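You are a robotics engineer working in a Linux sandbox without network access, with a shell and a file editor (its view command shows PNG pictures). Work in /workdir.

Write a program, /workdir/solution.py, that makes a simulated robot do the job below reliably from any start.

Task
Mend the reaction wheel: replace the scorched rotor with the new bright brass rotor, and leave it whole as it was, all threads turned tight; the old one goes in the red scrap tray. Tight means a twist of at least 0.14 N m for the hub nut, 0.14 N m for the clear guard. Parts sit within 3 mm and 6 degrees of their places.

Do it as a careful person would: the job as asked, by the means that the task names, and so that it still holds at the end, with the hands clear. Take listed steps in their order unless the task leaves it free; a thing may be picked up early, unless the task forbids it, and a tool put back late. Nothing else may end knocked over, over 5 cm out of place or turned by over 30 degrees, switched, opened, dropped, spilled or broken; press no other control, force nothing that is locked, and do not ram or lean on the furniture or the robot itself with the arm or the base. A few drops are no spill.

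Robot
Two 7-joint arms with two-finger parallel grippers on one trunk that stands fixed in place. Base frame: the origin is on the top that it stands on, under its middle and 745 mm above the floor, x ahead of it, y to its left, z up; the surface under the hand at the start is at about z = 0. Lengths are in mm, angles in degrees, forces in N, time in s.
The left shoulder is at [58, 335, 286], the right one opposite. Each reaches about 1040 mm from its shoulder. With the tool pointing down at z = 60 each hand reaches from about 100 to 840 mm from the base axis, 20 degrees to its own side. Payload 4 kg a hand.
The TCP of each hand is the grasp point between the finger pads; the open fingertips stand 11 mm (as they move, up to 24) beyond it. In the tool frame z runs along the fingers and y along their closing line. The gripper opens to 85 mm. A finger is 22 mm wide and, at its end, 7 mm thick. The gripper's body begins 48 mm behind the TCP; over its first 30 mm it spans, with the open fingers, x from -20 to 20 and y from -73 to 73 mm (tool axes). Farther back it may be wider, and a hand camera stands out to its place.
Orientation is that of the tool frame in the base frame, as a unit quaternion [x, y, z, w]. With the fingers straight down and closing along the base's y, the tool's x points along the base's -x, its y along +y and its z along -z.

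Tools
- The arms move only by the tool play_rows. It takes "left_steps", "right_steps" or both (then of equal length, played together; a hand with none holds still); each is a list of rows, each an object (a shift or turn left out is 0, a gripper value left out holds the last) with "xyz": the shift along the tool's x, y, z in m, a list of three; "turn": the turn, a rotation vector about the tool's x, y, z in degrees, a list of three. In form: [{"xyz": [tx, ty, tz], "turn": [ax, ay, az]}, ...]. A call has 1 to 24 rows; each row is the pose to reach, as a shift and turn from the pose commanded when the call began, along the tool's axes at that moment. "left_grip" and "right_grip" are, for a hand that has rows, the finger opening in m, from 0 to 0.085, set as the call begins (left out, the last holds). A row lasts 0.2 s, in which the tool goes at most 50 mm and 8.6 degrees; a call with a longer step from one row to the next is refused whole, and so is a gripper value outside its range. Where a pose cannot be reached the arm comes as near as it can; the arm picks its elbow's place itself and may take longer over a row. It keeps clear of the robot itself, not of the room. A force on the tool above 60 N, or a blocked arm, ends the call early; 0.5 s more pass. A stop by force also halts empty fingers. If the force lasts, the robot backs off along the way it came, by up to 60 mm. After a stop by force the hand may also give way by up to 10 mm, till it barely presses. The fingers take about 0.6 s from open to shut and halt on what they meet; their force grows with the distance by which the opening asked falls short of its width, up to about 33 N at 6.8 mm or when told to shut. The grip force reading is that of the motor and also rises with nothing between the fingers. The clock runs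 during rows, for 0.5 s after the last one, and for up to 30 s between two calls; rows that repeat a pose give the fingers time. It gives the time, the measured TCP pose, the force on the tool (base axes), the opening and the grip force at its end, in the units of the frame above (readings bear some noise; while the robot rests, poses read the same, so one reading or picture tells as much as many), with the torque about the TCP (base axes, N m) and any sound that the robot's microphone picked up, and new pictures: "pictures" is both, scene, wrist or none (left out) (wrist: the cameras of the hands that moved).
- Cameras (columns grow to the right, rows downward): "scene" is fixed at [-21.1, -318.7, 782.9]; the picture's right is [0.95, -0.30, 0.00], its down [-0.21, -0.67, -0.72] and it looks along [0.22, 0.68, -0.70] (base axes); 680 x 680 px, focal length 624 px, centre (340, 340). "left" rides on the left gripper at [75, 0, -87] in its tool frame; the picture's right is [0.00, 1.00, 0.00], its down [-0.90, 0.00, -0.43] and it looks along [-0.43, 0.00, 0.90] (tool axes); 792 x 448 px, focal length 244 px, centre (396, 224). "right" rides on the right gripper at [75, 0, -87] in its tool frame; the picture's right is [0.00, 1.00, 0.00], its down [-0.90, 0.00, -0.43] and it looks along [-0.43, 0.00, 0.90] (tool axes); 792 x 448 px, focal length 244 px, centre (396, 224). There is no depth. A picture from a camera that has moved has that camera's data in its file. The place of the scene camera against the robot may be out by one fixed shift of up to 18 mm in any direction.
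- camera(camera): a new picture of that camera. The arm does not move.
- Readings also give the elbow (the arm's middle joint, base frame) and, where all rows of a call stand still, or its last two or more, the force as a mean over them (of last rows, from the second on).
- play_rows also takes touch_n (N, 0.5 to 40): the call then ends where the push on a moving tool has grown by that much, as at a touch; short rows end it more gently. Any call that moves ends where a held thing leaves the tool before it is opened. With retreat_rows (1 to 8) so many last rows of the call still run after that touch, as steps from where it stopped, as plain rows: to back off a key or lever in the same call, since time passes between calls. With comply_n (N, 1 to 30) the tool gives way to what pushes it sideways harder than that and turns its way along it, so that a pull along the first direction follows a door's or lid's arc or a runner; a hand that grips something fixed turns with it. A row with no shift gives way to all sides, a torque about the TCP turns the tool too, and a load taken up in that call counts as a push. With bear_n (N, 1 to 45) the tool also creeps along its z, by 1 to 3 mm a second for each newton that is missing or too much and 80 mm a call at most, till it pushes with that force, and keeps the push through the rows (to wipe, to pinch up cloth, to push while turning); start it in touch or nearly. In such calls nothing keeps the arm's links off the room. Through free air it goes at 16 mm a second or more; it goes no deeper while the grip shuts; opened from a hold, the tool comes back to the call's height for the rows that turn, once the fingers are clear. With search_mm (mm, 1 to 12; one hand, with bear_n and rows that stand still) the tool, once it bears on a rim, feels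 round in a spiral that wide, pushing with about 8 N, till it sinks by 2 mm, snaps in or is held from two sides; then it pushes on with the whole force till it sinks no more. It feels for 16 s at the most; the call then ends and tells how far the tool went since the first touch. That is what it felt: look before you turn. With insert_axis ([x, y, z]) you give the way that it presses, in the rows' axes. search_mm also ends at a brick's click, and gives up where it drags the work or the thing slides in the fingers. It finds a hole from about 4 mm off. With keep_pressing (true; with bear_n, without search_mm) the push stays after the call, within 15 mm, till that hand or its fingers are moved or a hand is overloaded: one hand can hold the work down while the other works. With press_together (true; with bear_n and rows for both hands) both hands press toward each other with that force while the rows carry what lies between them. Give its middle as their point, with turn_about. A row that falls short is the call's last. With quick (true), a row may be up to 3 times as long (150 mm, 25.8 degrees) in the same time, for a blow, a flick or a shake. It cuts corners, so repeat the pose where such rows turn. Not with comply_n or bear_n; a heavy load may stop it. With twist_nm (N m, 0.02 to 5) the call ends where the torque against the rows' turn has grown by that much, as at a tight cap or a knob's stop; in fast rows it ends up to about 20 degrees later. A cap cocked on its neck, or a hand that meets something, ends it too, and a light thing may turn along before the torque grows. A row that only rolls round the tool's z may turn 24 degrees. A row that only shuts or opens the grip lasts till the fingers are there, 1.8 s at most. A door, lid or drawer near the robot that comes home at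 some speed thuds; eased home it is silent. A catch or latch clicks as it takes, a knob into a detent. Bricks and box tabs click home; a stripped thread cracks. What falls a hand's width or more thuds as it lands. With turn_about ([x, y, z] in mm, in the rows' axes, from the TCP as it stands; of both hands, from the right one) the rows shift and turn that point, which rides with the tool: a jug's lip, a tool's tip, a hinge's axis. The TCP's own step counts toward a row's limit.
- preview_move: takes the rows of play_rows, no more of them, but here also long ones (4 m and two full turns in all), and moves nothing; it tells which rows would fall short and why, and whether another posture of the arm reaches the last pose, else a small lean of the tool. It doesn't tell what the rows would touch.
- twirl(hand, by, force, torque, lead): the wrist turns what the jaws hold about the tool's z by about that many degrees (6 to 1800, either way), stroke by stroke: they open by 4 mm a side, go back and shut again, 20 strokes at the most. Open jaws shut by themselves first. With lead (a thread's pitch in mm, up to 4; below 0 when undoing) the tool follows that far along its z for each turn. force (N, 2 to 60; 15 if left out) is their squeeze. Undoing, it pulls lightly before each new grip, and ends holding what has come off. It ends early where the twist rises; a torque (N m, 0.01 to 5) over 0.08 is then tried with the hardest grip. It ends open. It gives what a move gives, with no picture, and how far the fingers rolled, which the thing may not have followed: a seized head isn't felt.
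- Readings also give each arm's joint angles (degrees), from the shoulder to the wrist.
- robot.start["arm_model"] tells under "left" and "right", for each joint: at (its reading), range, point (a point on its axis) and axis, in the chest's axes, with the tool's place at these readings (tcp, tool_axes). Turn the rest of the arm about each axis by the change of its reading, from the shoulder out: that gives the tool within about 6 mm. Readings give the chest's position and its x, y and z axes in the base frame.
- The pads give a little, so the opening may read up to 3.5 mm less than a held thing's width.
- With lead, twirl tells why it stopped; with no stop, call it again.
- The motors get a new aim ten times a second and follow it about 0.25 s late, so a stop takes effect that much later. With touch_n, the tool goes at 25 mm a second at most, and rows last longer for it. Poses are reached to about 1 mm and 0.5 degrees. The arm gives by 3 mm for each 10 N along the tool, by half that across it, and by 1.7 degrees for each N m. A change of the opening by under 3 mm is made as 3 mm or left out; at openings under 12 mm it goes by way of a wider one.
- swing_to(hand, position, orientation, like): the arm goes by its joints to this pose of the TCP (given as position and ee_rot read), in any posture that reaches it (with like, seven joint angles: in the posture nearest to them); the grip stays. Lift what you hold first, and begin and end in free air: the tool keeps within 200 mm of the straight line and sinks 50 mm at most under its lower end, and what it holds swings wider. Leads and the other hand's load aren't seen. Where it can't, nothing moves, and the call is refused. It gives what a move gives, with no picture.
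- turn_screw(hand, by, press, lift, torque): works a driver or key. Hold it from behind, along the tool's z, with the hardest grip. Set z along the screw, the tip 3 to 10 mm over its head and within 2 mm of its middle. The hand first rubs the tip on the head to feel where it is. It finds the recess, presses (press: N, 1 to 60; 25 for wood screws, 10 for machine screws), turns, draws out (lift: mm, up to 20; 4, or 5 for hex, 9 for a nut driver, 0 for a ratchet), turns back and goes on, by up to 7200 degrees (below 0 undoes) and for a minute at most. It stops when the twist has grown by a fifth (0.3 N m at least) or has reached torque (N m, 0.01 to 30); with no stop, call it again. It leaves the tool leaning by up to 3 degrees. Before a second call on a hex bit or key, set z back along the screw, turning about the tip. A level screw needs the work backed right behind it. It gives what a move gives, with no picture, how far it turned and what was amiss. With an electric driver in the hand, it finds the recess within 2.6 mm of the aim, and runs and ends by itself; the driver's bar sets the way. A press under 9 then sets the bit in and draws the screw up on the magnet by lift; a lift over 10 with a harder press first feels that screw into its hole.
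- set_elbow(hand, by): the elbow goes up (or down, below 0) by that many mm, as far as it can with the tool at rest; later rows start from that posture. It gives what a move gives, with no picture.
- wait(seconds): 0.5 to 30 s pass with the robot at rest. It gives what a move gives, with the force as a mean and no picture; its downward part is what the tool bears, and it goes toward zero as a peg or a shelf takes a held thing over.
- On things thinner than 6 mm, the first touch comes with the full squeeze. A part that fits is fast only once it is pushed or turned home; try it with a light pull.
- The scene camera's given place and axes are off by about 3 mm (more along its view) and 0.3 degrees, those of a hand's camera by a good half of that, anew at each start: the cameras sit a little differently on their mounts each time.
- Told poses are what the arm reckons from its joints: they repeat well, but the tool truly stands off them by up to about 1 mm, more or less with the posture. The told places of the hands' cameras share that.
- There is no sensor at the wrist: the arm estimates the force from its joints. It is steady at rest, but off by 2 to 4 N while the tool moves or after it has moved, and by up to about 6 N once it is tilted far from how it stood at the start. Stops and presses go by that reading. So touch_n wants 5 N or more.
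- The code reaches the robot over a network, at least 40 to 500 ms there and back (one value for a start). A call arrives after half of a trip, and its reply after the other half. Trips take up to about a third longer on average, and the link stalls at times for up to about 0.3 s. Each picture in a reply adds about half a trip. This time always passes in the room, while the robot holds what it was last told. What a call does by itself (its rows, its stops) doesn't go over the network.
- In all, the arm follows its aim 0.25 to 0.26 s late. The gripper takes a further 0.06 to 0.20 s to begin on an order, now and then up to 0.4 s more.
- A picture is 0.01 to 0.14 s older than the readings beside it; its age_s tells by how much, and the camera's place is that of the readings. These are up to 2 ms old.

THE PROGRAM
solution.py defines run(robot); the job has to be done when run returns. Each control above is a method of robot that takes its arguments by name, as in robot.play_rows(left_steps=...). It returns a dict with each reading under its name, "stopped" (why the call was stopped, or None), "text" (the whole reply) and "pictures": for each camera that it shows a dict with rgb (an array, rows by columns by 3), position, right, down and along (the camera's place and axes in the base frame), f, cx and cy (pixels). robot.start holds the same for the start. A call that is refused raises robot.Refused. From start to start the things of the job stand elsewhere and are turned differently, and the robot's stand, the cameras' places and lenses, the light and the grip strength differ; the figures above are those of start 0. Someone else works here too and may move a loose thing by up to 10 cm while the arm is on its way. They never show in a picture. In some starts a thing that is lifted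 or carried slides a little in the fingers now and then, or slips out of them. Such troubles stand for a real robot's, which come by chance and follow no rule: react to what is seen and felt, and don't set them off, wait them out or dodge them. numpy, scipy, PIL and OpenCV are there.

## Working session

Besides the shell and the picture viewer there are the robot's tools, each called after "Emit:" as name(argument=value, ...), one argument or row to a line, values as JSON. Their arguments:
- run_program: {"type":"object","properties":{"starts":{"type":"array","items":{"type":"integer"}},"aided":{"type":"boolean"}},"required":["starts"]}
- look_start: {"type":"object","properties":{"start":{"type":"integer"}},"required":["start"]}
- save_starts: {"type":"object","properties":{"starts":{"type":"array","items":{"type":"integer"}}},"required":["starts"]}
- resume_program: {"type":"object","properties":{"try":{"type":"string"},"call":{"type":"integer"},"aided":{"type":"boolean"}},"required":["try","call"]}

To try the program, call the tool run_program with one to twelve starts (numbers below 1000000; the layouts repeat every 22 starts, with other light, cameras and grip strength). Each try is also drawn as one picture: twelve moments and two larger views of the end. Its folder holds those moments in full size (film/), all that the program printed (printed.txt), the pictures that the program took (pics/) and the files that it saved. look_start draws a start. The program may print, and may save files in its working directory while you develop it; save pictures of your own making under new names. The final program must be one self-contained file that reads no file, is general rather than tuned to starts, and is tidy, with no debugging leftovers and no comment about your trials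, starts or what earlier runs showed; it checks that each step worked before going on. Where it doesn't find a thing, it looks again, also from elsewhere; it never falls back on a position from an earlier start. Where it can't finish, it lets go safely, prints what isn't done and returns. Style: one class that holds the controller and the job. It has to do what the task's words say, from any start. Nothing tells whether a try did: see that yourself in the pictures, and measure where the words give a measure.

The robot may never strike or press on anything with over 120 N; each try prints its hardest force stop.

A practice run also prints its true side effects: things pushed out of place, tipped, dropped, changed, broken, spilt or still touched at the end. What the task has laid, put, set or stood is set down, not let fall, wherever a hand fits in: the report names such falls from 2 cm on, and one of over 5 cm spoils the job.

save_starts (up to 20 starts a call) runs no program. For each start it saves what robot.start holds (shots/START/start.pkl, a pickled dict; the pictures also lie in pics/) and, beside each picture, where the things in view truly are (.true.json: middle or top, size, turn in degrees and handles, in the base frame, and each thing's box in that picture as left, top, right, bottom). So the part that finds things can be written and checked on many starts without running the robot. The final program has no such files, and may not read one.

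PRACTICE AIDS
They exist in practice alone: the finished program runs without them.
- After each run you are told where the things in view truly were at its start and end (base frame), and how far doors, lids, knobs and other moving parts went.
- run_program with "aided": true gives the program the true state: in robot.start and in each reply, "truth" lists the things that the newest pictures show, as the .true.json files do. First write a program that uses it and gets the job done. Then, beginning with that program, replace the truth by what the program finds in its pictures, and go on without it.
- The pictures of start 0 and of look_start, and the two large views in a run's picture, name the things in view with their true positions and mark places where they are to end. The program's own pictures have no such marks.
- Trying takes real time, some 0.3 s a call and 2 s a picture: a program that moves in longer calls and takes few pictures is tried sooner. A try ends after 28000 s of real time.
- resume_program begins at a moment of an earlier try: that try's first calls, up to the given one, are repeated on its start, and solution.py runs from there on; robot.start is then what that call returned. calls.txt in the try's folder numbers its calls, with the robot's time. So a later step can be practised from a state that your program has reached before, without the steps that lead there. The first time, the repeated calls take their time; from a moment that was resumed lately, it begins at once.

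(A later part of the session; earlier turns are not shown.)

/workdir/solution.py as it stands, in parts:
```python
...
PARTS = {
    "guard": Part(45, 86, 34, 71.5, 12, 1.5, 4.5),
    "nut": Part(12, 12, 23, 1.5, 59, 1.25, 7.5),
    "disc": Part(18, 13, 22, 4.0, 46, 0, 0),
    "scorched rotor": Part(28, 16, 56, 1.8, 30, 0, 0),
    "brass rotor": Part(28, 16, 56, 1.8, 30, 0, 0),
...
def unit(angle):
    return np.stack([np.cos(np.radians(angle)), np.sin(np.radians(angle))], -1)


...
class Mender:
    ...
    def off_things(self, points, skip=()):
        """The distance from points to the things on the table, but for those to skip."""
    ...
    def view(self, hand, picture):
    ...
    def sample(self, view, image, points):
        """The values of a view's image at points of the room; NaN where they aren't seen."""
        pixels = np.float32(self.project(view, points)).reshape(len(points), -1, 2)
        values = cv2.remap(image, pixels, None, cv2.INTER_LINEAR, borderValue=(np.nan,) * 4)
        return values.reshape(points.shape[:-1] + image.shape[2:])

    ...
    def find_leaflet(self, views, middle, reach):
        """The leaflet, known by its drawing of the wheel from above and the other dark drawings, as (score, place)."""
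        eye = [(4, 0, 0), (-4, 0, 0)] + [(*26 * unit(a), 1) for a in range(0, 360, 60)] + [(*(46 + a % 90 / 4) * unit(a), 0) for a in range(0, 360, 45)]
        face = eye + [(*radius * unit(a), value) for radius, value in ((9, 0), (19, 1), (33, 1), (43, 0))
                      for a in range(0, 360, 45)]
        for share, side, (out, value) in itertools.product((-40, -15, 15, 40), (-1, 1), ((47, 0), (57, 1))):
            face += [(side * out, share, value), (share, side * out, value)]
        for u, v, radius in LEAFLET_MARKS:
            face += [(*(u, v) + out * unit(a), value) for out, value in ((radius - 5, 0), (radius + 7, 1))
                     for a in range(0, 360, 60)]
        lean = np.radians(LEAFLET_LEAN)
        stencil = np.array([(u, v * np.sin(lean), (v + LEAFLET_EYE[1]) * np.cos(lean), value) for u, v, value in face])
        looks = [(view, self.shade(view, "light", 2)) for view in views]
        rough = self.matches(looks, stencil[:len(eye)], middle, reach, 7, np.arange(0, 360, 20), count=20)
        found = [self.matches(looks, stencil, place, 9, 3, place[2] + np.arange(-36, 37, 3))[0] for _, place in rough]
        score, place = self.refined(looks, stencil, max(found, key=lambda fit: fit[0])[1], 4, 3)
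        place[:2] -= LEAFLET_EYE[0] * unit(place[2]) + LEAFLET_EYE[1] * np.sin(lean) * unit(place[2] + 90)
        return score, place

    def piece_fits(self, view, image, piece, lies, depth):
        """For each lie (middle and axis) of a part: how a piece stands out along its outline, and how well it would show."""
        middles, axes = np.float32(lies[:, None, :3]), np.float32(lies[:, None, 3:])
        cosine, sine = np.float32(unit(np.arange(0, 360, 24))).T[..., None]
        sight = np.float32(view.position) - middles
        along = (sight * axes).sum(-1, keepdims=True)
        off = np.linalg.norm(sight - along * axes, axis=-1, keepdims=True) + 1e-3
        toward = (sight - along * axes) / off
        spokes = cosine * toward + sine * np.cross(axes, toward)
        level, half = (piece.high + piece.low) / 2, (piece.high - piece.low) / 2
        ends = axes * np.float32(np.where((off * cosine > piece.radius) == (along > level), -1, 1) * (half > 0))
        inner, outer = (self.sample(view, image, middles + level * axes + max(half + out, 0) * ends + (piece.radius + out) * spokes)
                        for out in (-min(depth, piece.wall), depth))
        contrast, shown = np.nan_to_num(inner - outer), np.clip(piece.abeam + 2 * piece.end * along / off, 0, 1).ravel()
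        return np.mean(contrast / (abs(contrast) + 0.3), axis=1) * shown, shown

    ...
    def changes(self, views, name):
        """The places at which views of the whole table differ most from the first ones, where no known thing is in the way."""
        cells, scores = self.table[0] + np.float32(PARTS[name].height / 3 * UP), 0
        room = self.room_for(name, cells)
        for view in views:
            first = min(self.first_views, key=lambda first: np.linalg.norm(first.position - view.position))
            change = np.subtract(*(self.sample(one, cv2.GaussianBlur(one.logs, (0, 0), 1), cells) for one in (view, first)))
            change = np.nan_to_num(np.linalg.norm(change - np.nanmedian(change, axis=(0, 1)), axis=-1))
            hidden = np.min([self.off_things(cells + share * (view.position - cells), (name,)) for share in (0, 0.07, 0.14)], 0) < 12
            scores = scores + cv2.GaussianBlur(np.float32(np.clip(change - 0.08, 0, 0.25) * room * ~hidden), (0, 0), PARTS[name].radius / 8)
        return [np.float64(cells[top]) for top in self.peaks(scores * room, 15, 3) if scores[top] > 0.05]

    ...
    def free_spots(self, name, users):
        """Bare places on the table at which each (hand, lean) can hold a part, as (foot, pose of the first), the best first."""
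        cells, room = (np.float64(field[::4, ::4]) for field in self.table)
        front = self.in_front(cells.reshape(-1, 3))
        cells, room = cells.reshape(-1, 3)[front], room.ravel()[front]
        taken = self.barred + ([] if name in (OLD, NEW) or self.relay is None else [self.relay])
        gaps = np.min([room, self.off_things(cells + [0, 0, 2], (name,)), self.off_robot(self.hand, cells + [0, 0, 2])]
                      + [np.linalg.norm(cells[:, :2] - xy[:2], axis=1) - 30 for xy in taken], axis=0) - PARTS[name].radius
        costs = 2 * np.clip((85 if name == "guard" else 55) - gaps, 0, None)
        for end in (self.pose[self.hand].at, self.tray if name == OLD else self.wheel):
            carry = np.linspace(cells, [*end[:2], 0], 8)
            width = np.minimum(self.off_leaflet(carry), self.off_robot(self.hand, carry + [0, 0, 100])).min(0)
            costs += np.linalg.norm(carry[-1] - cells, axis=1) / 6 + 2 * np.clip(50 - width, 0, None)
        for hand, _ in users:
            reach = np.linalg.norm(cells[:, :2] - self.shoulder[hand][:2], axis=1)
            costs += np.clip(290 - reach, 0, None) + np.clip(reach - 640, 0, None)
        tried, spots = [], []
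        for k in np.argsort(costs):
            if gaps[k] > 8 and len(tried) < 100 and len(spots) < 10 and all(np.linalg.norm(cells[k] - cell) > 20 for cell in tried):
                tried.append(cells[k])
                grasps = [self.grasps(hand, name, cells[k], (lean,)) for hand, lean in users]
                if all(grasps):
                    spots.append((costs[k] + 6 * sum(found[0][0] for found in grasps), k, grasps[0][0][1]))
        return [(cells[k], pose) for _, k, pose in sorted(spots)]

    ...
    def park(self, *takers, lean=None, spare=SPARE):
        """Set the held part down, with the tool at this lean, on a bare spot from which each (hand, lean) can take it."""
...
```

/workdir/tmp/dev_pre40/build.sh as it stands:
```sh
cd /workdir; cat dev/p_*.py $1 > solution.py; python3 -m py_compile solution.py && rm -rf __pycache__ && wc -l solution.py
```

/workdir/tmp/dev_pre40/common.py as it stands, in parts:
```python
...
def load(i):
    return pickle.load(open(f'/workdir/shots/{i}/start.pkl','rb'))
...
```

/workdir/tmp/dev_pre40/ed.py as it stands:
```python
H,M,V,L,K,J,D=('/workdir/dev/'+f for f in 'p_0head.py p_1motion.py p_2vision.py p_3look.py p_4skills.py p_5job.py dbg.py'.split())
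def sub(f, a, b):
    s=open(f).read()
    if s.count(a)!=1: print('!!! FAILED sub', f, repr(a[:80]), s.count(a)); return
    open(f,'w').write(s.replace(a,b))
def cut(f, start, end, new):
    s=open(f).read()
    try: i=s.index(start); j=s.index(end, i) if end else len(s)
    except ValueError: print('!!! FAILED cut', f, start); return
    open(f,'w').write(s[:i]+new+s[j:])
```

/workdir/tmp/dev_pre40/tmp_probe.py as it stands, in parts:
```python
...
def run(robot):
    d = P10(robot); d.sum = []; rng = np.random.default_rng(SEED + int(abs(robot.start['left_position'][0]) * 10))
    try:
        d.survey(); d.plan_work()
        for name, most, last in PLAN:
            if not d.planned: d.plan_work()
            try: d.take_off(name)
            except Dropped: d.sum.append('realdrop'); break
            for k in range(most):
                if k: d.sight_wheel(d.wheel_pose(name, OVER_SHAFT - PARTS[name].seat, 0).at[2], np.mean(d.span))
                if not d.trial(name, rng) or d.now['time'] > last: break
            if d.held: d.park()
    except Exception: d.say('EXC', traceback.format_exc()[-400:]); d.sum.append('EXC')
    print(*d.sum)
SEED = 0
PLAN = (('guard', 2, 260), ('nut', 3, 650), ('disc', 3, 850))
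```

```bash
cd /workdir/dev; cat > e41.py <<'EOF'
from ed import *
sub(V, '''        eye = [(4, 0, 0), (-4, 0, 0)] + [(*26 * unit(a), 1) for a in range(0, 360, 60)] + [(*(46 + a % 90 / 4) * unit(a), 0) for a in range(0, 360, 45)]
''', '''        eye = [(4, 0, 0), (-4, 0, 0)] + [(*26 * unit(a), 1) for a in range(0, 360, 60)]
        eye += [(*(46 + a % 90 / 4) * unit(a), 0) for a in range(0, 360, 45)]
''')
sub(V, '''        inner, outer = (self.sample(view, image, middles + level * axes + max(half + out, 0) * ends + (piece.radius + out) * spokes)
                        for out in (-min(depth, piece.wall), depth))
''', '''        middles = middles + level * axes
        inner, outer = (self.sample(view, image, middles + max(half + out, 0) * ends + (piece.radius + out) * spokes)
                        for out in (-min(depth, piece.wall), depth))
''')
sub(V, '''            hidden = np.min([self.off_things(cells + share * (view.position - cells), (name,)) for share in (0, 0.07, 0.14)], 0) < 12
            scores = scores + cv2.GaussianBlur(np.float32(np.clip(change - 0.08, 0, 0.25) * room * ~hidden), (0, 0), PARTS[name].radius / 8)
''', '''            gaps = [self.off_things(cells + share * (view.position - cells), (name,)) for share in (0, 0.07, 0.14)]
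            change = np.clip(change - 0.08, 0, 0.25) * room * (np.min(gaps, axis=0) >= 12)
            scores = scores + cv2.GaussianBlur(np.float32(change), (0, 0), PARTS[name].radius / 8)
''')
sub(K, '''            if gaps[k] > 8 and len(tried) < 100 and len(spots) < 10 and all(np.linalg.norm(cells[k] - cell) > 20 for cell in tried):
''', '''            if len(tried) == 100 or len(spots) == 10:
                break
            if gaps[k] > 8 and all(np.linalg.norm(cells[k] - cell) > 20 for cell in tried):
''')
EOF
python e41.py; cd ..; awk 'length>125{print FILENAME": "FNR": "length}' dev/p_*.py | wc -l
cd dev; sed -i "s/^SEED = 0/SEED = 0/; s/^PLAN = .*/PLAN = (('guard', 1, 260), ('nut', 2, 560), ('disc', 2, 700))/" probe10.py
python - <<'EOF'
s=open('probe10.py').read()
s=s.replace("""            if d.held: d.park()
    except""","""            try:
                if d.held: d.park()
            except Dropped: d.sum.append('realdrop'); break
    except""")
open('probe10.py','w').write(s)
EOF
cat dbg.py probe10.py > tmp_probe.py; cd ..; sh dev/build.sh dev/tmp_probe.py; python -c "import ast;ast.parse(open('solution.py').read())"
```

```text
12
1832 solution.py
```

Emit:
run_program(
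  starts=[154,157,166,167,168,169,170,171,172,173,174,175],
  aided=true,
)

```text
start 154: the program ran to its end; ended at 847 s after 452 calls; force stops 0; side effects: none; picture: runs/036_start154/film.png
truly, at the start (base frame, mm): wheel motor base middle [189.0, 367.0, 34.0], turned -99.0 degrees; bright brass rotor middle [166.0, 67.0, 8.0], turned 88.0 degrees; encoder disc middle [189.0, 367.0, 52.0], turned -99.0 degrees; hub nut middle [189.0, 367.0, 65.0], turned -99.0 degrees; clear guard middle [189.0, 367.0, 55.0], turned -99.0 degrees; scorched rotor middle [189.0, 367.0, 38.0], turned -99.0 degrees; scrap top [75.0, 195.0, 4.0], turned 14.0 degrees; leaflet middle [402.0, 346.0, 133.0], turned -82.0 degrees; bronze filter middle [355.0, -305.0, 22.0], turned -90.0 degrees; red scrap tray middle [75.0, 195.0, 15.0], turned 14.0 degrees
truly, at the end (base frame, mm): wheel motor base middle [189.0, 367.0, 34.0], turned -98.0 degrees; bright brass rotor middle [166.0, 67.0, 8.0], turned 88.0 degrees; encoder disc middle [240.0, 132.0, 6.0], turned 130.0 degrees; hub nut middle [224.0, 211.0, 6.0], turned 140.0 degrees; clear guard middle [304.0, -27.0, 43.0], turned 32.0 degrees; scorched rotor middle [189.0, 367.0, 38.0], turned -98.0 degrees; scrap top [75.0, 195.0, 4.0], turned 14.0 degrees; red scrap tray middle [75.0, 195.0, 15.0], turned 14.0 degrees; leaflet middle [402.0, 346.0, 133.0], turned -82.0 degrees
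g+2 n+1 d+1

start 157: the program ran to its end; ended at 927 s after 659 calls; force stops 0; side effects: none; picture: runs/036_start157/film.png
truly, at the start (base frame, mm): wheel motor base middle [247.0, 320.0, 34.0], turned -174.0 degrees; bright brass rotor middle [78.0, 194.0, 8.0], turned 75.0 degrees; encoder disc middle [247.0, 320.0, 52.0], turned -174.0 degrees; hub nut middle [247.0, 320.0, 65.0], turned -174.0 degrees; clear guard middle [247.0, 320.0, 55.0], turned -174.0 degrees; scorched rotor middle [247.0, 320.0, 38.0], turned -174.0 degrees; scrap top [340.0, 503.0, 4.0], turned -132.0 degrees; leaflet middle [365.0, 101.0, 133.0], turned -144.0 degrees; red scrap tray middle [340.0, 503.0, 15.0], turned -132.0 degrees
truly, at the end (base frame, mm): wheel motor base middle [249.0, 317.0, 34.0], turned -166.0 degrees; bright brass rotor middle [78.0, 194.0, 8.0], turned 75.0 degrees; encoder disc middle [185.0, 281.0, 7.0], turned -17.0 degrees; hub nut middle [161.0, 251.0, 6.0], turned 5.0 degrees; clear guard middle [170.0, 179.0, 43.0], turned -151.0 degrees; scorched rotor middle [249.0, 318.0, 38.0], turned -166.0 degrees; scrap top [340.0, 503.0, 4.0], turned -132.0 degrees; leaflet middle [354.0, 111.0, 133.0], turned -148.0 degrees; red scrap tray middle [340.0, 503.0, 15.0], turned -132.0 degrees
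g+1 n-5 d-10

start 166: the program ran to its end; ended at 777 s after 396 calls; force stops 0; side effects: none; picture: runs/036_start166/film.png
truly, at the start (base frame, mm): wheel motor base middle [265.0, 308.0, 34.0], turned -102.0 degrees; bright brass rotor middle [66.0, 172.0, 8.0], turned 22.0 degrees; encoder disc middle [265.0, 308.0, 52.0], turned -102.0 degrees; hub nut middle [265.0, 308.0, 65.0], turned -102.0 degrees; clear guard middle [265.0, 308.0, 55.0], turned -102.0 degrees; scorched rotor middle [265.0, 308.0, 38.0], turned -102.0 degrees; scrap top [276.0, 576.0, 4.0], turned -140.0 degrees; leaflet middle [472.0, 185.0, 133.0], turned -139.0 degrees; red scrap tray middle [276.0, 576.0, 15.0], turned -140.0 degrees
truly, at the end (base frame, mm): 
truly, parts that move: window sash turns from 0 (shut) to 80 (open) degrees: 0 at the start, 0 to 0 on the way, 0 at the end
g-10 n+1 d+1

start 167: the program ran to its end; ended at 994 s after 484 calls; force stops 0; side effects: rw nut on the floor; picture: runs/036_start167/film.png
truly, at the start (base frame, mm): wheel motor base middle [6.0, -141.0, 34.0], turned 87.0 degrees; bright brass rotor middle [212.0, -161.0, 8.0], turned -111.0 degrees; encoder disc middle [6.0, -141.0, 52.0], turned 87.0 degrees; clear guard middle [6.0, -141.0, 55.0], turned 87.0 degrees; scorched rotor middle [6.0, -141.0, 38.0], turned 87.0 degrees; scrap top [233.0, -354.0, 4.0], turned 95.0 degrees; red scrap tray middle [233.0, -354.0, 15.0], turned 95.0 degrees
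truly, at the end (base frame, mm): wheel motor base middle [5.0, -141.0, 34.0], turned 102.0 degrees; bright brass rotor middle [212.0, -161.0, 8.0], turned -111.0 degrees; encoder disc middle [135.0, -104.0, 6.0], turned 177.0 degrees; clear guard middle [183.0, -9.0, 43.0], turned -112.0 degrees; scorched rotor middle [5.0, -141.0, 38.0], turned 102.0 degrees; scrap top [233.0, -354.0, 4.0], turned 95.0 degrees; red scrap tray middle [233.0, -354.0, 15.0], turned 95.0 degrees; leaflet middle [-213.0, -208.0, 133.0], turned 99.0 degrees
g+2 n-2 d+1

start 168: the program ran to its end; ended at 634 s after 326 calls; force stops 0; side effects: none; picture: runs/036_start168/film.png
truly, at the start (base frame, mm): wheel motor base middle [344.0, 312.0, 34.0], turned -105.0 degrees; bright brass rotor middle [40.0, 132.0, 8.0], turned -12.0 degrees; encoder disc middle [344.0, 312.0, 52.0], turned -105.0 degrees; hub nut middle [344.0, 312.0, 65.0], turned -105.0 degrees; clear guard middle [344.0, 312.0, 55.0], turned -105.0 degrees; scorched rotor middle [344.0, 312.0, 38.0], turned -105.0 degrees; scrap top [306.0, 542.0, 4.0], turned -125.0 degrees; leaflet middle [474.0, 79.0, 133.0], turned -134.0 degrees; red scrap tray middle [306.0, 542.0, 15.0], turned -125.0 degrees
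truly, at the end (base frame, mm): wheel motor base middle [343.0, 312.0, 34.0], turned -105.0 degrees; bright brass rotor middle [40.0, 132.0, 8.0], turned -12.0 degrees; encoder disc middle [342.0, 312.0, 52.0], turned -105.0 degrees; hub nut middle [227.0, 97.0, 6.0], turned 22.0 degrees; clear guard middle [429.0, 444.0, 43.0], turned 0.0 degrees; scorched rotor middle [342.0, 312.0, 38.0], turned -105.0 degrees; scrap top [306.0, 542.0, 4.0], turned -125.0 degrees; leaflet middle [474.0, 79.0, 133.0], turned -134.0 degrees; red scrap tray middle [306.0, 542.0, 15.0], turned -125.0 degrees
g+0 n+0 n-6 EXC

start 169: the program ran to its end; ended at 827 s after 491 calls; force stops 0; side effects: none; picture: runs/036_start169/film.png
truly, at the start (base frame, mm): wheel motor base middle [330.0, 275.0, 34.0], turned -112.0 degrees; bright brass rotor middle [67.0, 192.0, 8.0], turned 27.0 degrees; encoder disc middle [330.0, 275.0, 52.0], turned -112.0 degrees; hub nut middle [330.0, 275.0, 65.0], turned -112.0 degrees; clear guard middle [330.0, 275.0, 55.0], turned -112.0 degrees; scorched rotor middle [330.0, 275.0, 38.0], turned -112.0 degrees; scrap top [218.0, 415.0, 4.0], turned -144.0 degrees; leaflet middle [501.0, 124.0, 133.0], turned -144.0 degrees; red scrap tray middle [218.0, 415.0, 15.0], turned -144.0 degrees
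truly, at the end (base frame, mm): wheel motor base middle [329.0, 274.0, 34.0], turned -112.0 degrees; bright brass rotor middle [67.0, 192.0, 8.0], turned 27.0 degrees; encoder disc middle [481.0, 371.0, 6.0], turned -118.0 degrees; hub nut middle [401.0, 403.0, 6.0], turned -9.0 degrees; clear guard middle [178.0, -94.0, 43.0], turned -135.0 degrees; scorched rotor middle [329.0, 274.0, 38.0], turned -114.0 degrees; scrap top [218.0, 415.0, 4.0], turned -144.0 degrees; leaflet middle [521.0, 123.0, 133.0], turned -141.0 degrees; red scrap tray middle [218.0, 415.0, 15.0], turned -144.0 degrees; window handle middle [484.0, -334.0, 532.0], turned to 0.0 degrees (shut 0.0, open 90.0)
truly, parts that move: second tool chest drawer slides from 0 (shut) to 375 (open) mm: 0 at the start, 0 to 0 on the way, 0 at the end; top tool chest drawer slides from 0 (shut) to 375 (open) mm: 0 at the start, 0 to 0 on the way, 0 at the end; third tool chest drawer slides from 0 (shut) to 375 (open) mm: 0 at the start, 0 to 0 on the way, 0 at the end; window handle turns from 0 (shut) to 90 (open) degrees: 0 at the start, 0 to 0 on the way, 0 at the end
g+1 n+4 d+2

start 170: the program ran to its end; ended at 908 s after 479 calls; force stops 0; side effects: none; picture: runs/036_start170/film.png
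truly, at the start (base frame, mm): wheel motor base middle [358.0, 367.0, 34.0], turned -162.0 degrees; bright brass rotor middle [175.0, 240.0, 8.0], turned -117.0 degrees; encoder disc middle [358.0, 367.0, 52.0], turned -162.0 degrees; hub nut middle [358.0, 367.0, 65.0], turned -162.0 degrees; clear guard middle [358.0, 367.0, 55.0], turned -162.0 degrees; scorched rotor middle [358.0, 367.0, 38.0], turned -162.0 degrees; scrap top [309.0, 598.0, 4.0], turned -104.0 degrees; leaflet middle [508.0, 171.0, 133.0], turned -142.0 degrees; red scrap tray middle [309.0, 598.0, 15.0], turned -104.0 degrees
truly, at the end (base frame, mm): wheel motor base middle [358.0, 369.0, 34.0], turned -161.0 degrees; bright brass rotor middle [175.0, 240.0, 8.0], turned -117.0 degrees; encoder disc middle [-247.0, 84.0, 6.0], turned -26.0 degrees; hub nut middle [409.0, 516.0, 6.0], turned -26.0 degrees; clear guard middle [489.0, 436.0, 43.0], turned -105.0 degrees; scorched rotor middle [358.0, 369.0, 38.0], turned -161.0 degrees; scrap top [309.0, 598.0, 4.0], turned -104.0 degrees; bronze filter middle [-35.0, -184.0, 22.0], turned -135.0 degrees; window sash middle [379.0, -474.0, 720.0], turned to 0.0 degrees (shut 0.0, open 80.0)
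truly, parts that move: window sash turns from 0 (shut) to 80 (open) degrees: 0 at the start, 0 to 0 on the way, 0 at the end
g+6 n+0 d+6

start 171: the program ran to its end; ended at 1134 s after 611 calls; force stops 0; side effects: none; picture: runs/036_start171/film.png
truly, at the start (base frame, mm): wheel motor base middle [243.0, 153.0, 34.0], turned -116.0 degrees; bright brass rotor middle [93.0, -20.0, 8.0], turned -10.0 degrees; encoder disc middle [243.0, 153.0, 52.0], turned -116.0 degrees; hub nut middle [243.0, 153.0, 65.0], turned -116.0 degrees; clear guard middle [243.0, 153.0, 55.0], turned -116.0 degrees; scorched rotor middle [243.0, 153.0, 38.0], turned -116.0 degrees; scrap top [70.0, 134.0, 4.0], turned 103.0 degrees; leaflet middle [492.0, 202.0, 133.0], turned -88.0 degrees
truly, at the end (base frame, mm): wheel motor base middle [243.0, 153.0, 34.0], turned -116.0 degrees; bright brass rotor middle [93.0, -20.0, 8.0], turned -10.0 degrees; encoder disc middle [376.0, -116.0, 6.0], turned -134.0 degrees; hub nut middle [323.0, 1.0, 11.0], turned 121.0 degrees; clear guard middle [449.0, -2.0, 44.0], turned 177.0 degrees; scorched rotor middle [243.0, 153.0, 38.0], turned -116.0 degrees; scrap top [70.0, 134.0, 4.0], turned 103.0 degrees; bronze filter middle [355.0, -405.0, 22.0], turned -90.0 degrees; leaflet middle [532.0, 213.0, 133.0], turned -78.0 degrees; red scrap tray middle [70.0, 134.0, 15.0], turned 103.0 degrees
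g-3 n-4 d+1

start 172: the program ran to its end; ended at 1238 s after 613 calls; force stops 0; side effects: none; picture: runs/036_start172/film.png
truly, at the start (base frame, mm): wheel motor base middle [271.0, 233.0, 34.0], turned -111.0 degrees; bright brass rotor middle [59.0, 214.0, 8.0], turned 36.0 degrees; encoder disc middle [271.0, 233.0, 52.0], turned -111.0 degrees; hub nut middle [271.0, 233.0, 65.0], turned -111.0 degrees; clear guard middle [271.0, 233.0, 55.0], turned -111.0 degrees; scorched rotor middle [271.0, 233.0, 38.0], turned -111.0 degrees; scrap top [406.0, 423.0, 4.0], turned -174.0 degrees; leaflet middle [458.0, 48.0, 133.0], turned -153.0 degrees; red scrap tray middle [406.0, 423.0, 15.0], turned -174.0 degrees
truly, at the end (base frame, mm): wheel motor base middle [272.0, 231.0, 34.0], turned -111.0 degrees; bright brass rotor middle [59.0, 214.0, 8.0], turned 36.0 degrees; encoder disc middle [35.0, 124.0, 6.0], turned -88.0 degrees; hub nut middle [356.0, 187.0, 6.0], turned -108.0 degrees; clear guard middle [137.0, 144.0, 43.0], turned -77.0 degrees; scorched rotor middle [272.0, 231.0, 38.0], turned -111.0 degrees; scrap top [406.0, 423.0, 4.0], turned -174.0 degrees; bronze filter middle [-35.0, -255.0, 22.0], turned -135.0 degrees; leaflet middle [458.0, 48.0, 133.0], turned -153.0 degrees
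g-5 n-5 d+4

start 173: the program ran to its end; ended at 1105 s after 579 calls; force stops 0; side effects: rw guard is still touched; picture: runs/036_start173/film.png
truly, at the start (base frame, mm): wheel motor base middle [195.0, 220.0, 34.0], turned -123.0 degrees; bright brass rotor middle [312.0, 331.0, 8.0], turned -27.0 degrees; encoder disc middle [195.0, 220.0, 52.0], turned -123.0 degrees; hub nut middle [195.0, 220.0, 65.0], turned -123.0 degrees; clear guard middle [195.0, 220.0, 55.0], turned -123.0 degrees; scorched rotor middle [195.0, 220.0, 38.0], turned -123.0 degrees; scrap top [406.0, 453.0, 4.0], turned -143.0 degrees; leaflet middle [449.0, 111.0, 133.0], turned -139.0 degrees; red scrap tray middle [406.0, 453.0, 15.0], turned -143.0 degrees
truly, at the end (base frame, mm): wheel motor base middle [196.0, 221.0, 34.0], turned -123.0 degrees; bright brass rotor middle [312.0, 331.0, 8.0], turned -27.0 degrees; encoder disc middle [56.0, 147.0, 6.0], turned 96.0 degrees; hub nut middle [-21.0, 178.0, 6.0], turned 47.0 degrees; clear guard middle [96.0, 39.0, 44.0], turned -50.0 degrees; scorched rotor middle [196.0, 221.0, 38.0], turned -123.0 degrees; scrap top [406.0, 453.0, 4.0], turned -143.0 degrees; leaflet middle [449.0, 111.0, 133.0], turned -139.0 degrees
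g-7 n-4 d+1

start 174: the program ran to its end; ended at 324 s after 149 calls; force stops 0; side effects: none; picture: runs/036_start174/film.png
truly, at the start (base frame, mm): wheel motor base middle [175.0, 239.0, 34.0], turned -46.0 degrees; bright brass rotor middle [2.0, 174.0, 8.0], turned -65.0 degrees; encoder disc middle [175.0, 239.0, 52.0], turned -46.0 degrees; hub nut middle [175.0, 239.0, 65.0], turned -46.0 degrees; clear guard middle [175.0, 239.0, 55.0], turned -46.0 degrees; scorched rotor middle [175.0, 239.0, 38.0], turned -46.0 degrees; scrap top [254.0, 404.0, 4.0], turned -164.0 degrees; leaflet middle [344.0, 119.0, 133.0], turned -142.0 degrees; red scrap tray middle [254.0, 404.0, 15.0], turned -164.0 degrees
truly, at the end (base frame, mm): wheel motor base middle [176.0, 239.0, 34.0], turned -47.0 degrees; bright brass rotor middle [2.0, 174.0, 8.0], turned -65.0 degrees; encoder disc middle [176.0, 239.0, 52.0], turned -47.0 degrees; hub nut middle [176.0, 239.0, 65.0], turned -47.0 degrees; clear guard middle [176.0, 239.0, 60.0], turned -40.0 degrees; scorched rotor middle [176.0, 239.0, 38.0], turned -47.0 degrees; scrap top [254.0, 404.0, 4.0], turned -164.0 degrees; leaflet middle [344.0, 119.0, 133.0], turned -142.0 degrees; red scrap tray middle [254.0, 404.0, 15.0], turned -164.0 degrees
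g-6 EXC

start 175: the program ran to its end; ended at 833 s after 406 calls; force stops 0; side effects: none; picture: runs/036_start175/film.png
truly, at the start (base frame, mm): wheel motor base middle [162.0, 194.0, 34.0], turned -132.0 degrees; bright brass rotor middle [211.0, 346.0, 8.0], turned -18.0 degrees; encoder disc middle [162.0, 194.0, 52.0], turned -132.0 degrees; hub nut middle [162.0, 194.0, 65.0], turned -132.0 degrees; clear guard middle [162.0, 194.0, 55.0], turned -132.0 degrees; scorched rotor middle [162.0, 194.0, 38.0], turned -132.0 degrees; scrap top [334.0, 483.0, 4.0], turned -122.0 degrees; leaflet middle [438.0, 51.0, 133.0], turned -140.0 degrees; red scrap tray middle [334.0, 483.0, 15.0], turned -122.0 degrees
truly, at the end (base frame, mm): wheel motor base middle [161.0, 193.0, 34.0], turned -131.0 degrees; bright brass rotor middle [211.0, 346.0, 8.0], turned -18.0 degrees; encoder disc middle [53.0, 104.0, 6.0], turned -30.0 degrees; hub nut middle [5.0, 151.0, 6.0], turned -61.0 degrees; clear guard middle [100.0, -19.0, 44.0], turned 85.0 degrees; scorched rotor middle [160.0, 192.0, 38.0], turned -131.0 degrees; scrap top [334.0, 483.0, 4.0], turned -122.0 degrees; leaflet middle [438.0, 51.0, 133.0], turned -140.0 degrees
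g-2 n+1 d+1
```

```bash
cd /workdir; for s in 154 157 166 167 168 169 170 171 172 173 174 175; do grep -h '## RESULT\|## EXC' runs/036_start$s/log.txt | sed "s/^[^#]*## /$s /" | cut -c1-200; done; grep -l 'leant on' runs/036_start*/log.txt runs/035_start*/log.txt
```

```text
154 RESULT guard True ['36', "fingers didn't g"] true [189.0, 367.0, 60.0] tilt 0 r=1 209s
154 RESULT nut True ['84'] true [189.0, 368.0, 85.0] tilt 0 r=0 98s
154 RESULT disc True ['5'] true [240.0, 132.0, 6.0] tilt 0 r=240 83s
157 RESULT guard True ['92'] true [157.0, 127.0, 43.0] tilt 0 r=210 176s
157 RESULT nut False ['there is no clea', 'there is no clea', 'there is no clea', 'there is no clea', 'there is no clea'] true [162.0, 252.0, 6.0] tilt 180 r=109 75s
157 RESULT disc False ['172', "fingers didn't g", '168', 'no hand can get ', '170', 'no hand can get ', '173', 'no hand can get ', '174', 'no hand can get '] true [185.0, 281.0, 7.0] tilt 174 r=74 161
166 RESULT guard False ['102', 'there is no clea', '102', 'there is no clea', '101', 'no hand can get ', '100', 'no hand can get ', '99', 'there is no clea'] true [113.0, 238.0, 48.0] tilt 105 r=169 2
166 RESULT nut True ['87'] true [268.0, 308.0, 85.0] tilt 179 r=1 92s
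166 RESULT disc True ['24'] unseen 94s
167 RESULT guard True ['20', "fingers didn't g"] true [6.0, -141.0, 60.0] tilt 0 r=1 214s
167 RESULT nut False ['nut is nowhere t', 'late'] unseen 312s
167 RESULT disc True ['23'] true [134.0, -104.0, 6.0] tilt 0 r=134 77s
168 RESULT guard True [] true [345.0, 312.0, 60.0] tilt 0 r=1 162s
168 RESULT nut True [] true [344.0, 311.0, 87.0] tilt 1 r=0 32s
168 RESULT nut False ['90', 'left hand has no', 'left hand has no', 'left hand has no', 'left hand has no', 'left hand has no'] true [262.0, 131.0, 34.0] tilt 49 r=198 97s
168 EXC np.mean(self.span))
169 RESULT guard True ['92'] true [177.0, -94.0, 43.0] tilt 0 r=399 154s
169 RESULT nut True ['180', 'arm met somethin', 'arm met somethin', '87'] true [331.0, 273.0, 86.0] tilt 1 r=1 197s
169 RESULT disc True ['16', "fingers didn't g"] true [496.0, 413.0, 6.0] tilt 0 r=216 92s
170 RESULT guard True ['33', 'fingers came dow', '13', 'fingers came dow', '23', "fingers didn't g"] true [358.0, 368.0, 60.0] tilt 0 r=1 216s
170 RESULT nut True [] true [357.0, 368.0, 86.0] tilt 180 r=1 42s
170 RESULT disc True ['173', "fingers didn't g", '173', "fingers didn't g", '173', 'there is no free'] true [-105.0, 85.0, 6.0] tilt 0 r=543 258s
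171 RESULT guard False ['177', '136', 'late'] true [444.0, -2.0, 44.0] tilt 146 r=254 309s
171 RESULT nut False ['180', 'nut was upside d', '87', 'late'] true [323.0, 1.0, 11.0] tilt 90 r=172 301s
171 RESULT disc True ["fingers didn't g"] true [276.0, -6.0, 6.0] tilt 0 r=162 63s
172 RESULT guard False ['16', 'fingers came dow', '24', '0', 'late'] true [137.0, 144.0, 43.0] tilt 0 r=159 315s
172 RESULT nut False ['82', '180', 'nut was upside d', '87', 'late'] true [356.0, 187.0, 6.0] tilt 0 r=94 301s
172 RESULT disc True ['153', "fingers didn't g", '171', '178'] true [404.0, 299.0, 6.0] tilt 0 r=148 228s
173 RESULT guard False ['136', '137', '141', '144', '146', "guard can't be r", 'late'] true [96.0, 39.0, 44.0] tilt 146 r=207 304s
173 RESULT nut False ['180', 'nut was upside d', '88', 'late'] true [-21.0, 178.0, 6.0] tilt 0 r=222 302s
173 RESULT disc True ['157'] true [-314.0, 1.0, 6.0] tilt 0 r=557 135s
174 RESULT guard False ['154', 'no hand can get ', 'no hand can get ', 'no hand can get ', 'no hand can get ', 'no hand can get '] true [175.0, 239.0, 60.0] tilt 0 r=2 145s
174 EXC  + self.rise.get(name, 0)]), heading)
175 RESULT guard False ['174', 'late'] true [100.0, -19.0, 44.0] tilt 146 r=223 302s
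175 RESULT nut True ['4'] true [161.0, 194.0, 86.0] tilt 0 r=0 74s
175 RESULT disc True ['31'] true [53.0, 105.0, 6.0] tilt 0 r=139 72s
runs/036_start157/log.txt
runs/036_start169/log.txt
runs/035_start154/log.txt
runs/035_start157/log.txt
runs/035_start160/log.txt
runs/035_start165/log.txt
```

```bash
cd /workdir; awk '/INJECT guard/{f=1} f' runs/036_start174/log.txt | grep -v 'play \|outline\|hover\|see_part\|find_tray\|detours' | head -24 | cut -c1-230; echo; grep -n -B4 -A2 'leant on' runs/036_start169/log.txt runs/036_start157/log.txt | cut -d/ -f2- | cut -c10-250 | head -50; sed -n '/def seek/,/def sight_tray/p' dev_v30/solution_clean.py
```

```text
[340r t=154.2] ## INJECT guard r=34
[340r t=154.2] > recover .
[342r t=155.6] > seek guard
[342r t=155.6] > search guard [160.7 171.4   0. ]
[348r t=157.8] snap 9 wheel [175.0, 239.0, 34.0] y-46.0 | brass rotor [2.0, 174.0, 8.0] y-65.0 | disc [175.0, 240.0, 52.0] y-46.0 | nut [175.0, 239.0, 65.0] y-46.0 | guard [175.0, 239.0, 60.0] y-39.0 | scorched rotor [175.0, 240.0
[355r t=162.1] snap 10 wheel [175.0, 239.0, 34.0] y-46.0 | brass rotor [2.0, 174.0, 8.0] y-65.0 | disc [175.0, 240.0, 52.0] y-46.0 | nut [175.0, 239.0, 65.0] y-46.0 | guard [175.0, 239.0, 60.0] y-39.0 | scorched rotor [175.0, 240.
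[365r t=169.9] elbow [103  39  40] [91 36 20] r p=[156.  170.9 149.8] h=9 F=[ 1.5  0.7 -1.1] Tz=0.01 w=84.8 el=[ 59 -80 623] 
[367r t=169.9] snap 11 wheel [175.0, 239.0, 34.0] y-46.0 | brass rotor [2.0, 174.0, 8.0] y-65.0 | disc [175.0, 240.0, 52.0] y-46.0 | nut [175.0, 239.0, 65.0] y-46.0 | guard [175.0, 239.0, 60.0] y-39.0 | scorched rotor [175.0, 240.
[367r t=169.9] > find_lie . guard [160.7 171.4   0. ]
[375r t=169.9] < find_lie ('.', array([188.7, 110.4,  45.3]), array([-0.1,  0.4, -0.9]))
[375r t=169.9] > search guard [188.7 110.4  45.3]
[388r t=180.6] snap 12 wheel [175.0, 239.0, 34.0] y-46.0 | brass rotor [2.0, 174.0, 8.0] y-65.0 | disc [175.0, 240.0, 52.0] y-46.0 | nut [175.0, 239.0, 65.0] y-46.0 | guard [175.0, 239.0, 60.0] y-39.0 | scorched rotor [175.0, 240.
[398r t=186.3] snap 13 wheel [175.0, 239.0, 34.0] y-46.0 | brass rotor [2.0, 174.0, 8.0] y-65.0 | disc [175.0, 240.0, 52.0] y-46.0 | nut [175.0, 239.0, 65.0] y-46.0 | guard [175.0, 239.0, 60.0] y-39.0 | scorched rotor [175.0, 240.
[408r t=192.9] snap 14 wheel [175.0, 239.0, 34.0] y-46.0 | brass rotor [2.0, 174.0, 8.0] y-65.0 | disc [175.0, 240.0, 52.0] y-46.0 | nut [175.0, 239.0, 65.0] y-46.0 | guard [175.0, 239.0, 60.0] y-39.0 | scorched rotor [175.0, 240.
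[409r t=192.9] > find_lie . guard [188.7 110.4  45.3]
[437r t=192.9] < find_lie ('.', array([181. , 111.4,  55.7]), array([-0.4, -0.1, -0.9]))
[437r t=192.9] ## RIGHT guard [181 111  56] tilt 154 true [175.0, 239.0, 60.0] tilt 0 r=3
[437r t=192.9] > right guard [181.  111.4  55.7] [-0.4 -0.1 -0.9]
[437r t=192.9] > topple guard [181.  111.4  55.7] [-0.4 -0.1 -0.9]
[437r t=192.9] > come_across guard [127.7  92.5 113.7] [-0.4 -0.1 -0.9] 0 .
[437r t=192.9] < come_across (array([127.7,  92.5,  33.2]), '([127.7  92.5 127.8],21,0)')
[449r t=203.5] > lower ([127.7  92.5 127.8],21,0)
[459r t=213.9] < search True
[459r t=213.9] < search True

169/log.txt-519-[1058r t=540.1]    play 8 {'opening': 37} l p=[414.7 405.6  63.6] h=12 F=[-1.7  2.   2.8] Tz=0.35 w=37.2 el=[388 512 475]  
169/log.txt-520-[1060r t=541.8] elbow [-28  63 -31] [-17  59 -10] l p=[414.7 406.   63.6] h=12 F=[-1.6  1.9  1.9] Tz=0.37 w=37.2 el=[403 446 500] 
169/log.txt-521-[1061r t=542.6]    play 1  l p=[414.2 406.   48.6] h=12 F=[-1.9  2.1  2. ] Tz=0.33 w=37.2 el=[408 447 491]  
169/log.txt-522-[1061r t=542.6] > lower ([414.5 405.9  26.2],12,-45) 8
169/log.txt:523:[1064r t=545.2]    play 10 {'touch_n': 8} l p=[414.9 405.3  27.3] h=12 F=[-2.4  0.8  2.1] Tz=0.36 w=37.2 el=[416 448 477]  ['the left forearm leant on something, up to 10 N']
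169/log.txt:524:[1065r t=546.0]    play 1  l p=[414.9 405.4  27.2] h=12 F=[-2.4  0.9  2.1] Tz=0.38 w=37.2 el=[416 448 477]  ['the left forearm leant on something, up to 10 N']
169/log.txt:525:[1066r t=546.9]    play 1  l p=[414.5 406.   25.7] h=12 F=[-2.3  1.8  2.2] Tz=0.27 w=37.2 el=[416 447 476]  ['the left forearm leant on something, up to 9 N']
169/log.txt-526-[1068r t=548.3]    play 2 {'opening': 0} l p=[414.6 406.   25.8] h=12 F=[-2.3  2.4  2.1] Tz=0.51 w=22.3 el=[416 447 476]  
169/log.txt-527-[1073r t=550.1]    play 6  l p=[414.7 406.4  49.7] h=12 F=[-2.5  1.5  1.7] Tz=0.22 w=22.3 el=[408 446 492]  

169/log.txt-535-[1102r t=563.8] < vacant .
169/log.txt-536-[1102r t=563.8] > set_down [465.8 371.2   0. ] -34.2 70.0
169/log.txt-537-[1102r t=563.8] > detours [ -3.3 364.3  70.   59.1  70. ] [  7.4 395.3  44.  -41.6  70. ]
169/log.txt-538-[1104r t=563.8] < detours .
169/log.txt:539:[1116r t=570.9]    play 27  l p=[550.9 416.5  42.1] h=49 F=[ 1.3 -1.3 -2.3] Tz=0.27 w=22.3 el=[169 -50 140] stopped in row 4 (left hand): the arm was blocked (forearm on something outside); the commanded pose is now th ['the 
169/log.txt-540-[1116r t=570.9] ## trouble the arm met something on its way
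169/log.txt-541-[1116r t=570.9] > recover .
169/log.txt-542-[1116r t=570.9] > park
169/log.txt-543-[1116r t=570.9] > hover [481.8 371.2   0. ] ([468.1 380.6  20. ],-34,70.0) (24, 50, 90)
169/log.txt:544:[1126r t=575.5]    play 22  l p=[625.5 425.8  43.3] h=28 F=[ 1.9 -3.2 -3.3] Tz=0.62 w=22.3 el=[251  13  85] stopped in row 8 (left hand): the arm was blocked; the commanded pose is now the measured one ['the left forearm lean
169/log.txt-545-[1126r t=575.5] ## trouble the arm met something on its way
169/log.txt-546-[1126r t=575.5] > recover .

157/log.txt-320-[702r t=383.2] elbow [ 62  66 -37] [ 68  63 -15] r p=[248.  319.2  85.1] h=42 F=[ 1.   1.2 -1.4] Tz=0.12 w=36.8 el=[200  18 476] 
157/log.txt-321-[705r t=384.6]    play 3  r p=[248.5 318.3  85. ] h=4 F=[ 0.6  0.7 -2.1] Tz=0.09 w=36.8 el=[187  21 479]  
157/log.txt-322-[708r t=385.9]    play 2 {'opening': 0} r p=[248.5 318.5  84.8] h=4 F=[ 0.7  1.7 -2.1] Tz=0.07 w=24.0 el=[187  21 479]  
157/log.txt-323-[708r t=385.9] > roll nut 150.0 0
157/log.txt:324:[721r t=389.8]    play 16  r p=[255.  318.1  90.4] h=94 F=[ -0.6   1.5 -11.2] Tz=-0.02 w=23.5 el=[300  10 348] out of reach ['the right upper arm leant on something, up to 57 N', 'hardest press of base, trunk or arm so far: 5
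157/log.txt-325-[721r t=389.8] < roll out of reach
157/log.txt-326-[721r t=389.8] > let_go nut
157/log.txt:327:[723r t=391.2]    play 2 {'opening': 37} r p=[253.9 319.   94.5] h=94 F=[-0.5  1.2 -1.8] Tz=0.08 w=37.5 el=[301   8 349]  ['the right upper arm leant on something, up to 53 N', 'hardest press of base, trunk or arm so far: 57 
157/log.txt-328-[723r t=391.2] < let_go -0.1
157/log.txt-329-[723r t=391.2]   rise {'nut': 128, 'guard': 1080}
157/log.txt-330-[725r t=392.2] elbow [ 56  82 -94] [ 56  82 -94] r p=[253.5 319.2  94.8] h=94 F=[-0.5  1.3 -1.8] Tz=0.08 w=37.5 el=[299   8 351] 
157/log.txt:331:[728r t=394.6]    play 7  r p=[242.5 318.3  79.9] h=5 F=[-0.5 -0.3 -1.5] Tz=0.08 w=37.5 el=[262   8 435]  ['the right upper arm leant on something, up to 44 N', 'hardest press of base, trunk or arm so far: 57 N']
157/log.txt-332-[729r t=395.6]    play 1  r p=[244.3 317.1  80.8] h=4 F=[-1.5 -0.3 -1.7] Tz=0.0 w=37.5 el=[263   7 436]  ['hardest press of base, trunk or arm so far: 57 N']
157/log.txt-333-[730r t=396.4]    play 1  r p=[246.2 318.   82.2] h=4 F=[-1.2 -0.6 -1.7] Tz=0.01 w=37.5 el=[263   7 435]  ['hardest press of base, trunk or arm so far: 57 N']
157/log.txt-334-[733r t=397.9]    play 2 {'opening': 0} r p=[244.9 318.8  82.5] h=4 F=[-2.5  1.2 -0.8] Tz=0.08 w=23.5 el=[259   9 434]  ['hardest press of base, trunk or arm so far: 57 N']
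157/log.txt-335-[733r t=397.9] > roll nut 150.0 0
157/log.txt:336:[745r t=401.4]    play 16  r p=[249.6 317.3  83. ] h=94 F=[ -0.3   1.  -10.1] Tz=0.09 w=23.5 el=[298  10 354] out of reach ['the right upper arm leant on something, up to 27 N', 'hardest press of base, trunk or arm so far: 57
157/log.txt-337-[745r t=401.4] < roll out of reach
157/log.txt-338-[745r t=401.4] > let_go nut
157/log.txt:339:[751r t=403.6]    play 2 {'opening': 37} r p=[252.6 317.6  85.8] h=94 F=[-0.9  1.2 -2.4] Tz=-0.05 w=37.2 el=[299   9 357]  ['the right upper arm leant on something, up to 26 N', 'hardest press of base, trunk or arm so far: 57
157/log.txt-340-[751r t=403.6] < let_go 0.14
157/log.txt-341-[751r t=403.6]   rise {'nut': 218, 'guard': 1080}
157/log.txt-342-[753r t=404.6] elbow [ 56  81 -88] [ 56  81 -88] r p=[252.6 317.6  85.8] h=94 F=[-0.9  1.2 -2.4] Tz=-0.03 w=37.2 el=[298  10 357] 
157/log.txt:343:[756r t=407.0]    play 7  r p=[246.1 318.7  85.9] h=4 F=[-0.3  1.  -0.6] Tz=0.07 w=37.2 el=[256   7 442]  ['the right upper arm leant on something, up to 15 N', 'hardest press of base, trunk or arm so far: 57 N']
157/log.txt-344-[757r t=407.9]    play 1  r p=[246.4 318.3  85.8] h=4 F=[-0.5  1.4 -0.6] Tz=0.06 w=37.2 el=[257   7 442]  ['hardest press of base, trunk or arm so far: 57 N']
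157/log.txt-345-[759r t=408.8]    play 1  r p=[247.1 317.9  85.2] h=4 F=[-0.7  0.6 -0.2] Tz=0.18 w=37.2 el=[257   7 442]  ['hardest press of base, trunk or arm so far: 57 N']
157/log.txt-346-[761r t=410.4]    play 2 {'opening': 0} r p=[247.  319.1  86.8] h=4 F=[-0.9  2.4  0.7] Tz=0.04 w=23.5 el=[257   7 443]  ['hardest press of base, trunk or arm so far: 57 N']
    def seek(self, name):
        """Find a part that isn't where it was: it lies loose somewhere, or has gone onto the shaft."""
        heights = sorted({0, TRAY_FLOOR, PLATE_TOP, *(top for _, top in self.solids())})
        by_shaft = np.linalg.norm(self.loose[name][:2] - self.wheel[:2]) < 30
        for guess in self.guesses(name):
            for turn in (0, 70, -70):
                foot, view = None, self.look_down(guess, turn)
                if view:
                    self.refresh(view)
                    foot = self.see_part(view, name, guess, heights)
                if foot is not None and not (PARTS[name].thread and np.linalg.norm(foot[:2] - self.wheel[:2]) < 4):
                    self.loose[name] = foot
                    return
                if (by_shaft or foot is not None) and self.feel_on_shaft(name):
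                    return
                by_shaft = False
        raise Trouble(f"the {name} is nowhere to be seen")

    def sight_tray(self, pose):
```

```bash
cd /workdir; python - <<'EOF'
import pickle,glob,numpy as np
for r in ('036_start157','029_start157'):
    print(r)
    for f in sorted(glob.glob(f'runs/{r}/v*.pkl'))[3:26]:
        st=pickle.load(open(f,'rb'))['st'];n=st['now'];h=st['hand']
        t=[l for l in n['text'].split('\n') if 'allow a turn' in l]
        print(f[-8:-4],h,n['time'],np.int32(n[h+'_position']),np.int32(n[h+'_joint angles']),t[0][-16:] if t else '')
d=pickle.load(open(glob.glob('shots/*/start.pkl')[0],'rb'));print(d['arm_model']['right']['range'])
EOF
```

```text
036_start157
v004 left 30.3 [ 60 639 401] [-73  -1  16  90   0  91   0] 
v005 right 43.5 [245 318 135] [ 70  60 -11  39  10  80   1]  [190.0, -180.0]
v006 right 46.9 [246 318 134] [ 67  62 -23  38  21  81  72]  [260.0, -110.0]
v007 right 52.1 [245 318 135] [ 74  59   2  39  -1  80 -69]  [110.0, -260.0]
v008 right 55.2 [248 317 135] [ 74  59   2  40  -1  80 -68]  [110.0, -260.0]
v009 right 184.1 [202 167 150] [ 86  37  21  85 -14  59  11] 
v010 right 188.5 [227 236 149] [75 45  3 67 -2 67 72]  [280.0, -130.0]
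v011 right 195.8 [218 239 149] [ 85  46  23  67 -17  69 -58] 
v012 right 214.5 [ 230 -250  400] [ 23 -17   0 103   0  94 -24] 
v013 left 222.3 [229 250 398] [ 23 -17   0 103   0  94 -24] 
v014 left 231.3 [ 58 639 399] [-79  -1  11  90   0  90   0] 
v015 left 238.6 [ 81 208 149] [-29 -15 -91 141 -13  52  28]  [160.0, -150.0]
v016 left 252.3 [ 94 134 149] [ 74   0  -5 141   0  38 -71]  [240.0, -100.0]
v017 left 258.2 [102 137 150] [ 68   0  -9 141   0  38  71]  [100.0, -240.0]
v018 right 309.3 [207 170 144] [ 34  59 -31  72 -21  75 121]  [320.0, -110.0]
v019 right 332.8 [154 105 149] [  65   30  -18   99 -168  -52  169] 
v020 right 335.0 [143  53 154] [  54   25  -31  109 -162  -49  162] : [350.0, -60.0]
v021 right 353.4 [161 142 119] [  70   35  -11   94 -171  -50  172] 
v022 right 368.3 [246 315 134] [  65   62  -30   39 -153  -82   99] : [280.0, -80.0]
v023 right 670.2 [202 198 150] [  64   41  -19   77 -165  -63  169] 
v024 right 672.6 [136 181 127] [  64   48  -31   73 -159  -73  153] : [340.0, -40.0]
v025 right 678.8 [136 182 127] [  72   45  -14   74 -171  -71  162] 
v026 right 702.8 [148 178 150] [  64   39  -26   84 -161  -60  165] : [350.0, -40.0]
029_start157
v004 left 30.4 [ 60 640 399] [-79   0  10  90   0  90   0] 
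v005 right 42.5 [245 319 135] [ 70  60 -12  38  11  81   0]  [190.0, -180.0]
v006 right 45.9 [246 318 135] [ 66  61 -25  39  22  81  71]  [260.0, -110.0]
v007 right 51.1 [245 318 135] [ 74  59   1  40  -1  79 -69]  [110.0, -260.0]
v008 right 54.0 [247 318 135] [ 74  59   1  39  -1  80 -69]  [110.0, -260.0]
v009 right 165.1 [196 151 149] [ 86  34  20  90 -13  57  11]  [160.0, -220.0]
v010 right 169.0 [221 219 149] [74 43  1 71 -1 65 71]  [280.0, -140.0]
v011 right 174.6 [212 222 150] [ 93  46  36  73 -27  69 -51]  [130.0, -280.0]
v012 right 184.1 [ 229 -249  400] [ 25 -17   0 103   0  94 -25] 
v013 left 192.3 [229 248 399] [ 22 -17  -1 103   0  93 -24] 
v014 left 201.4 [ 60 640 402] [-75  -1  13  90   0  90   0] 
v015 left 206.8 [164 214 152] [-12   1 -59 140   2  44   0]  [290.0, -170.0]
v016 left 211.2 [210 159 150] [  5   7 -45 136   8  38 -79]  [350.0, -100.0]
v017 left 218.7 [217 165 150] [ -8  10 -59 135  14  39  55] 
v018 right 232.5 [248 319 135] [ 68  61 -18  37  15  82 -75]  [110.0, -260.0]
v019 right 412.2 [227 245 150] [ 84  47  22  65 -17  70  11] 
v020 right 415.9 [248 317 134] [ 83  61  33  40 -29  83 -58]  [120.0, -250.0]
v021 right 435.9 [168 171 149] [ 89  36  18  86 -12  58  10]  [150.0, -220.0]
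v022 right 439.8 [214 226 149] [74 44  0 70  0 65 73]  [280.0, -130.0]
v023 right 445.6 [179 244 150] [ 95  47  35  69 -26  70 -52] : [100.0, -90.0]
v024 right 455.2 [ 231 -250  399] [ 24 -17   0 103   0  94 -24] 
v025 left 463.1 [230 249 399] [ 23 -17  -1 103   0  93 -24] 
v026 left 472.2 [ 60 641 400] [-73  -1  16  90   0  90   0] 
[[-175.0, 175.0], [-126.0, 126.0], [-175.0, 175.0], [2.0, 145.0], [-175.0, 175.0], [-117.0, 117.0], [-175.0, 175.0]]
```

```bash
cd /workdir; python - <<'EOF'
import pickle,glob,numpy as np
for pat in ('02[58]_*','03[12]_*','036_*','035_*'):
    out=[]
    for r in sorted(glob.glob('runs/'+pat)):
        q=[]
        for f in sorted(glob.glob(r+'/v*.pkl')):
            st=pickle.load(open(f,'rb'))['st'];q.append(st['now'][st['hand']+'_joint angles'])
        if q: q=np.abs(q); out.append(f"{r[-3:]}:{q[:,4].max():.0f}"+(f"({(q[:,4]>100).sum()})" if q[:,4].max()>100 else ''))
    print(pat,*out)
EOF
```

```text
02[58]_* 111:38 116:28 117:33 120:34 121:41 122:37 123:26 124:42 125:50 126:44 131:38 135:34 132:63 133:34 134:35 136:32 137:41 138:38 139:34 140:35 141:32 142:32 143:38 145:27
03[12]_* 212:42 213:40 215:52 216:31 217:34 218:41 219:35 220:51 221:46 222:37 224:34 225:44 226:43 227:33 228:32 229:52 230:31 231:40 232:37 233:34
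036_* 154:94 157:172(14) 166:41 167:23 168:149(1) 169:166(17) 170:166(4) 171:170(17) 172:173(4) 173:64 174:38 175:37
035_* 154:36 155:176(42) 156:70 157:168(4) 158:65 159:45 160:171(24) 161:171(34) 162:52 163:43 164:34 165:64
```

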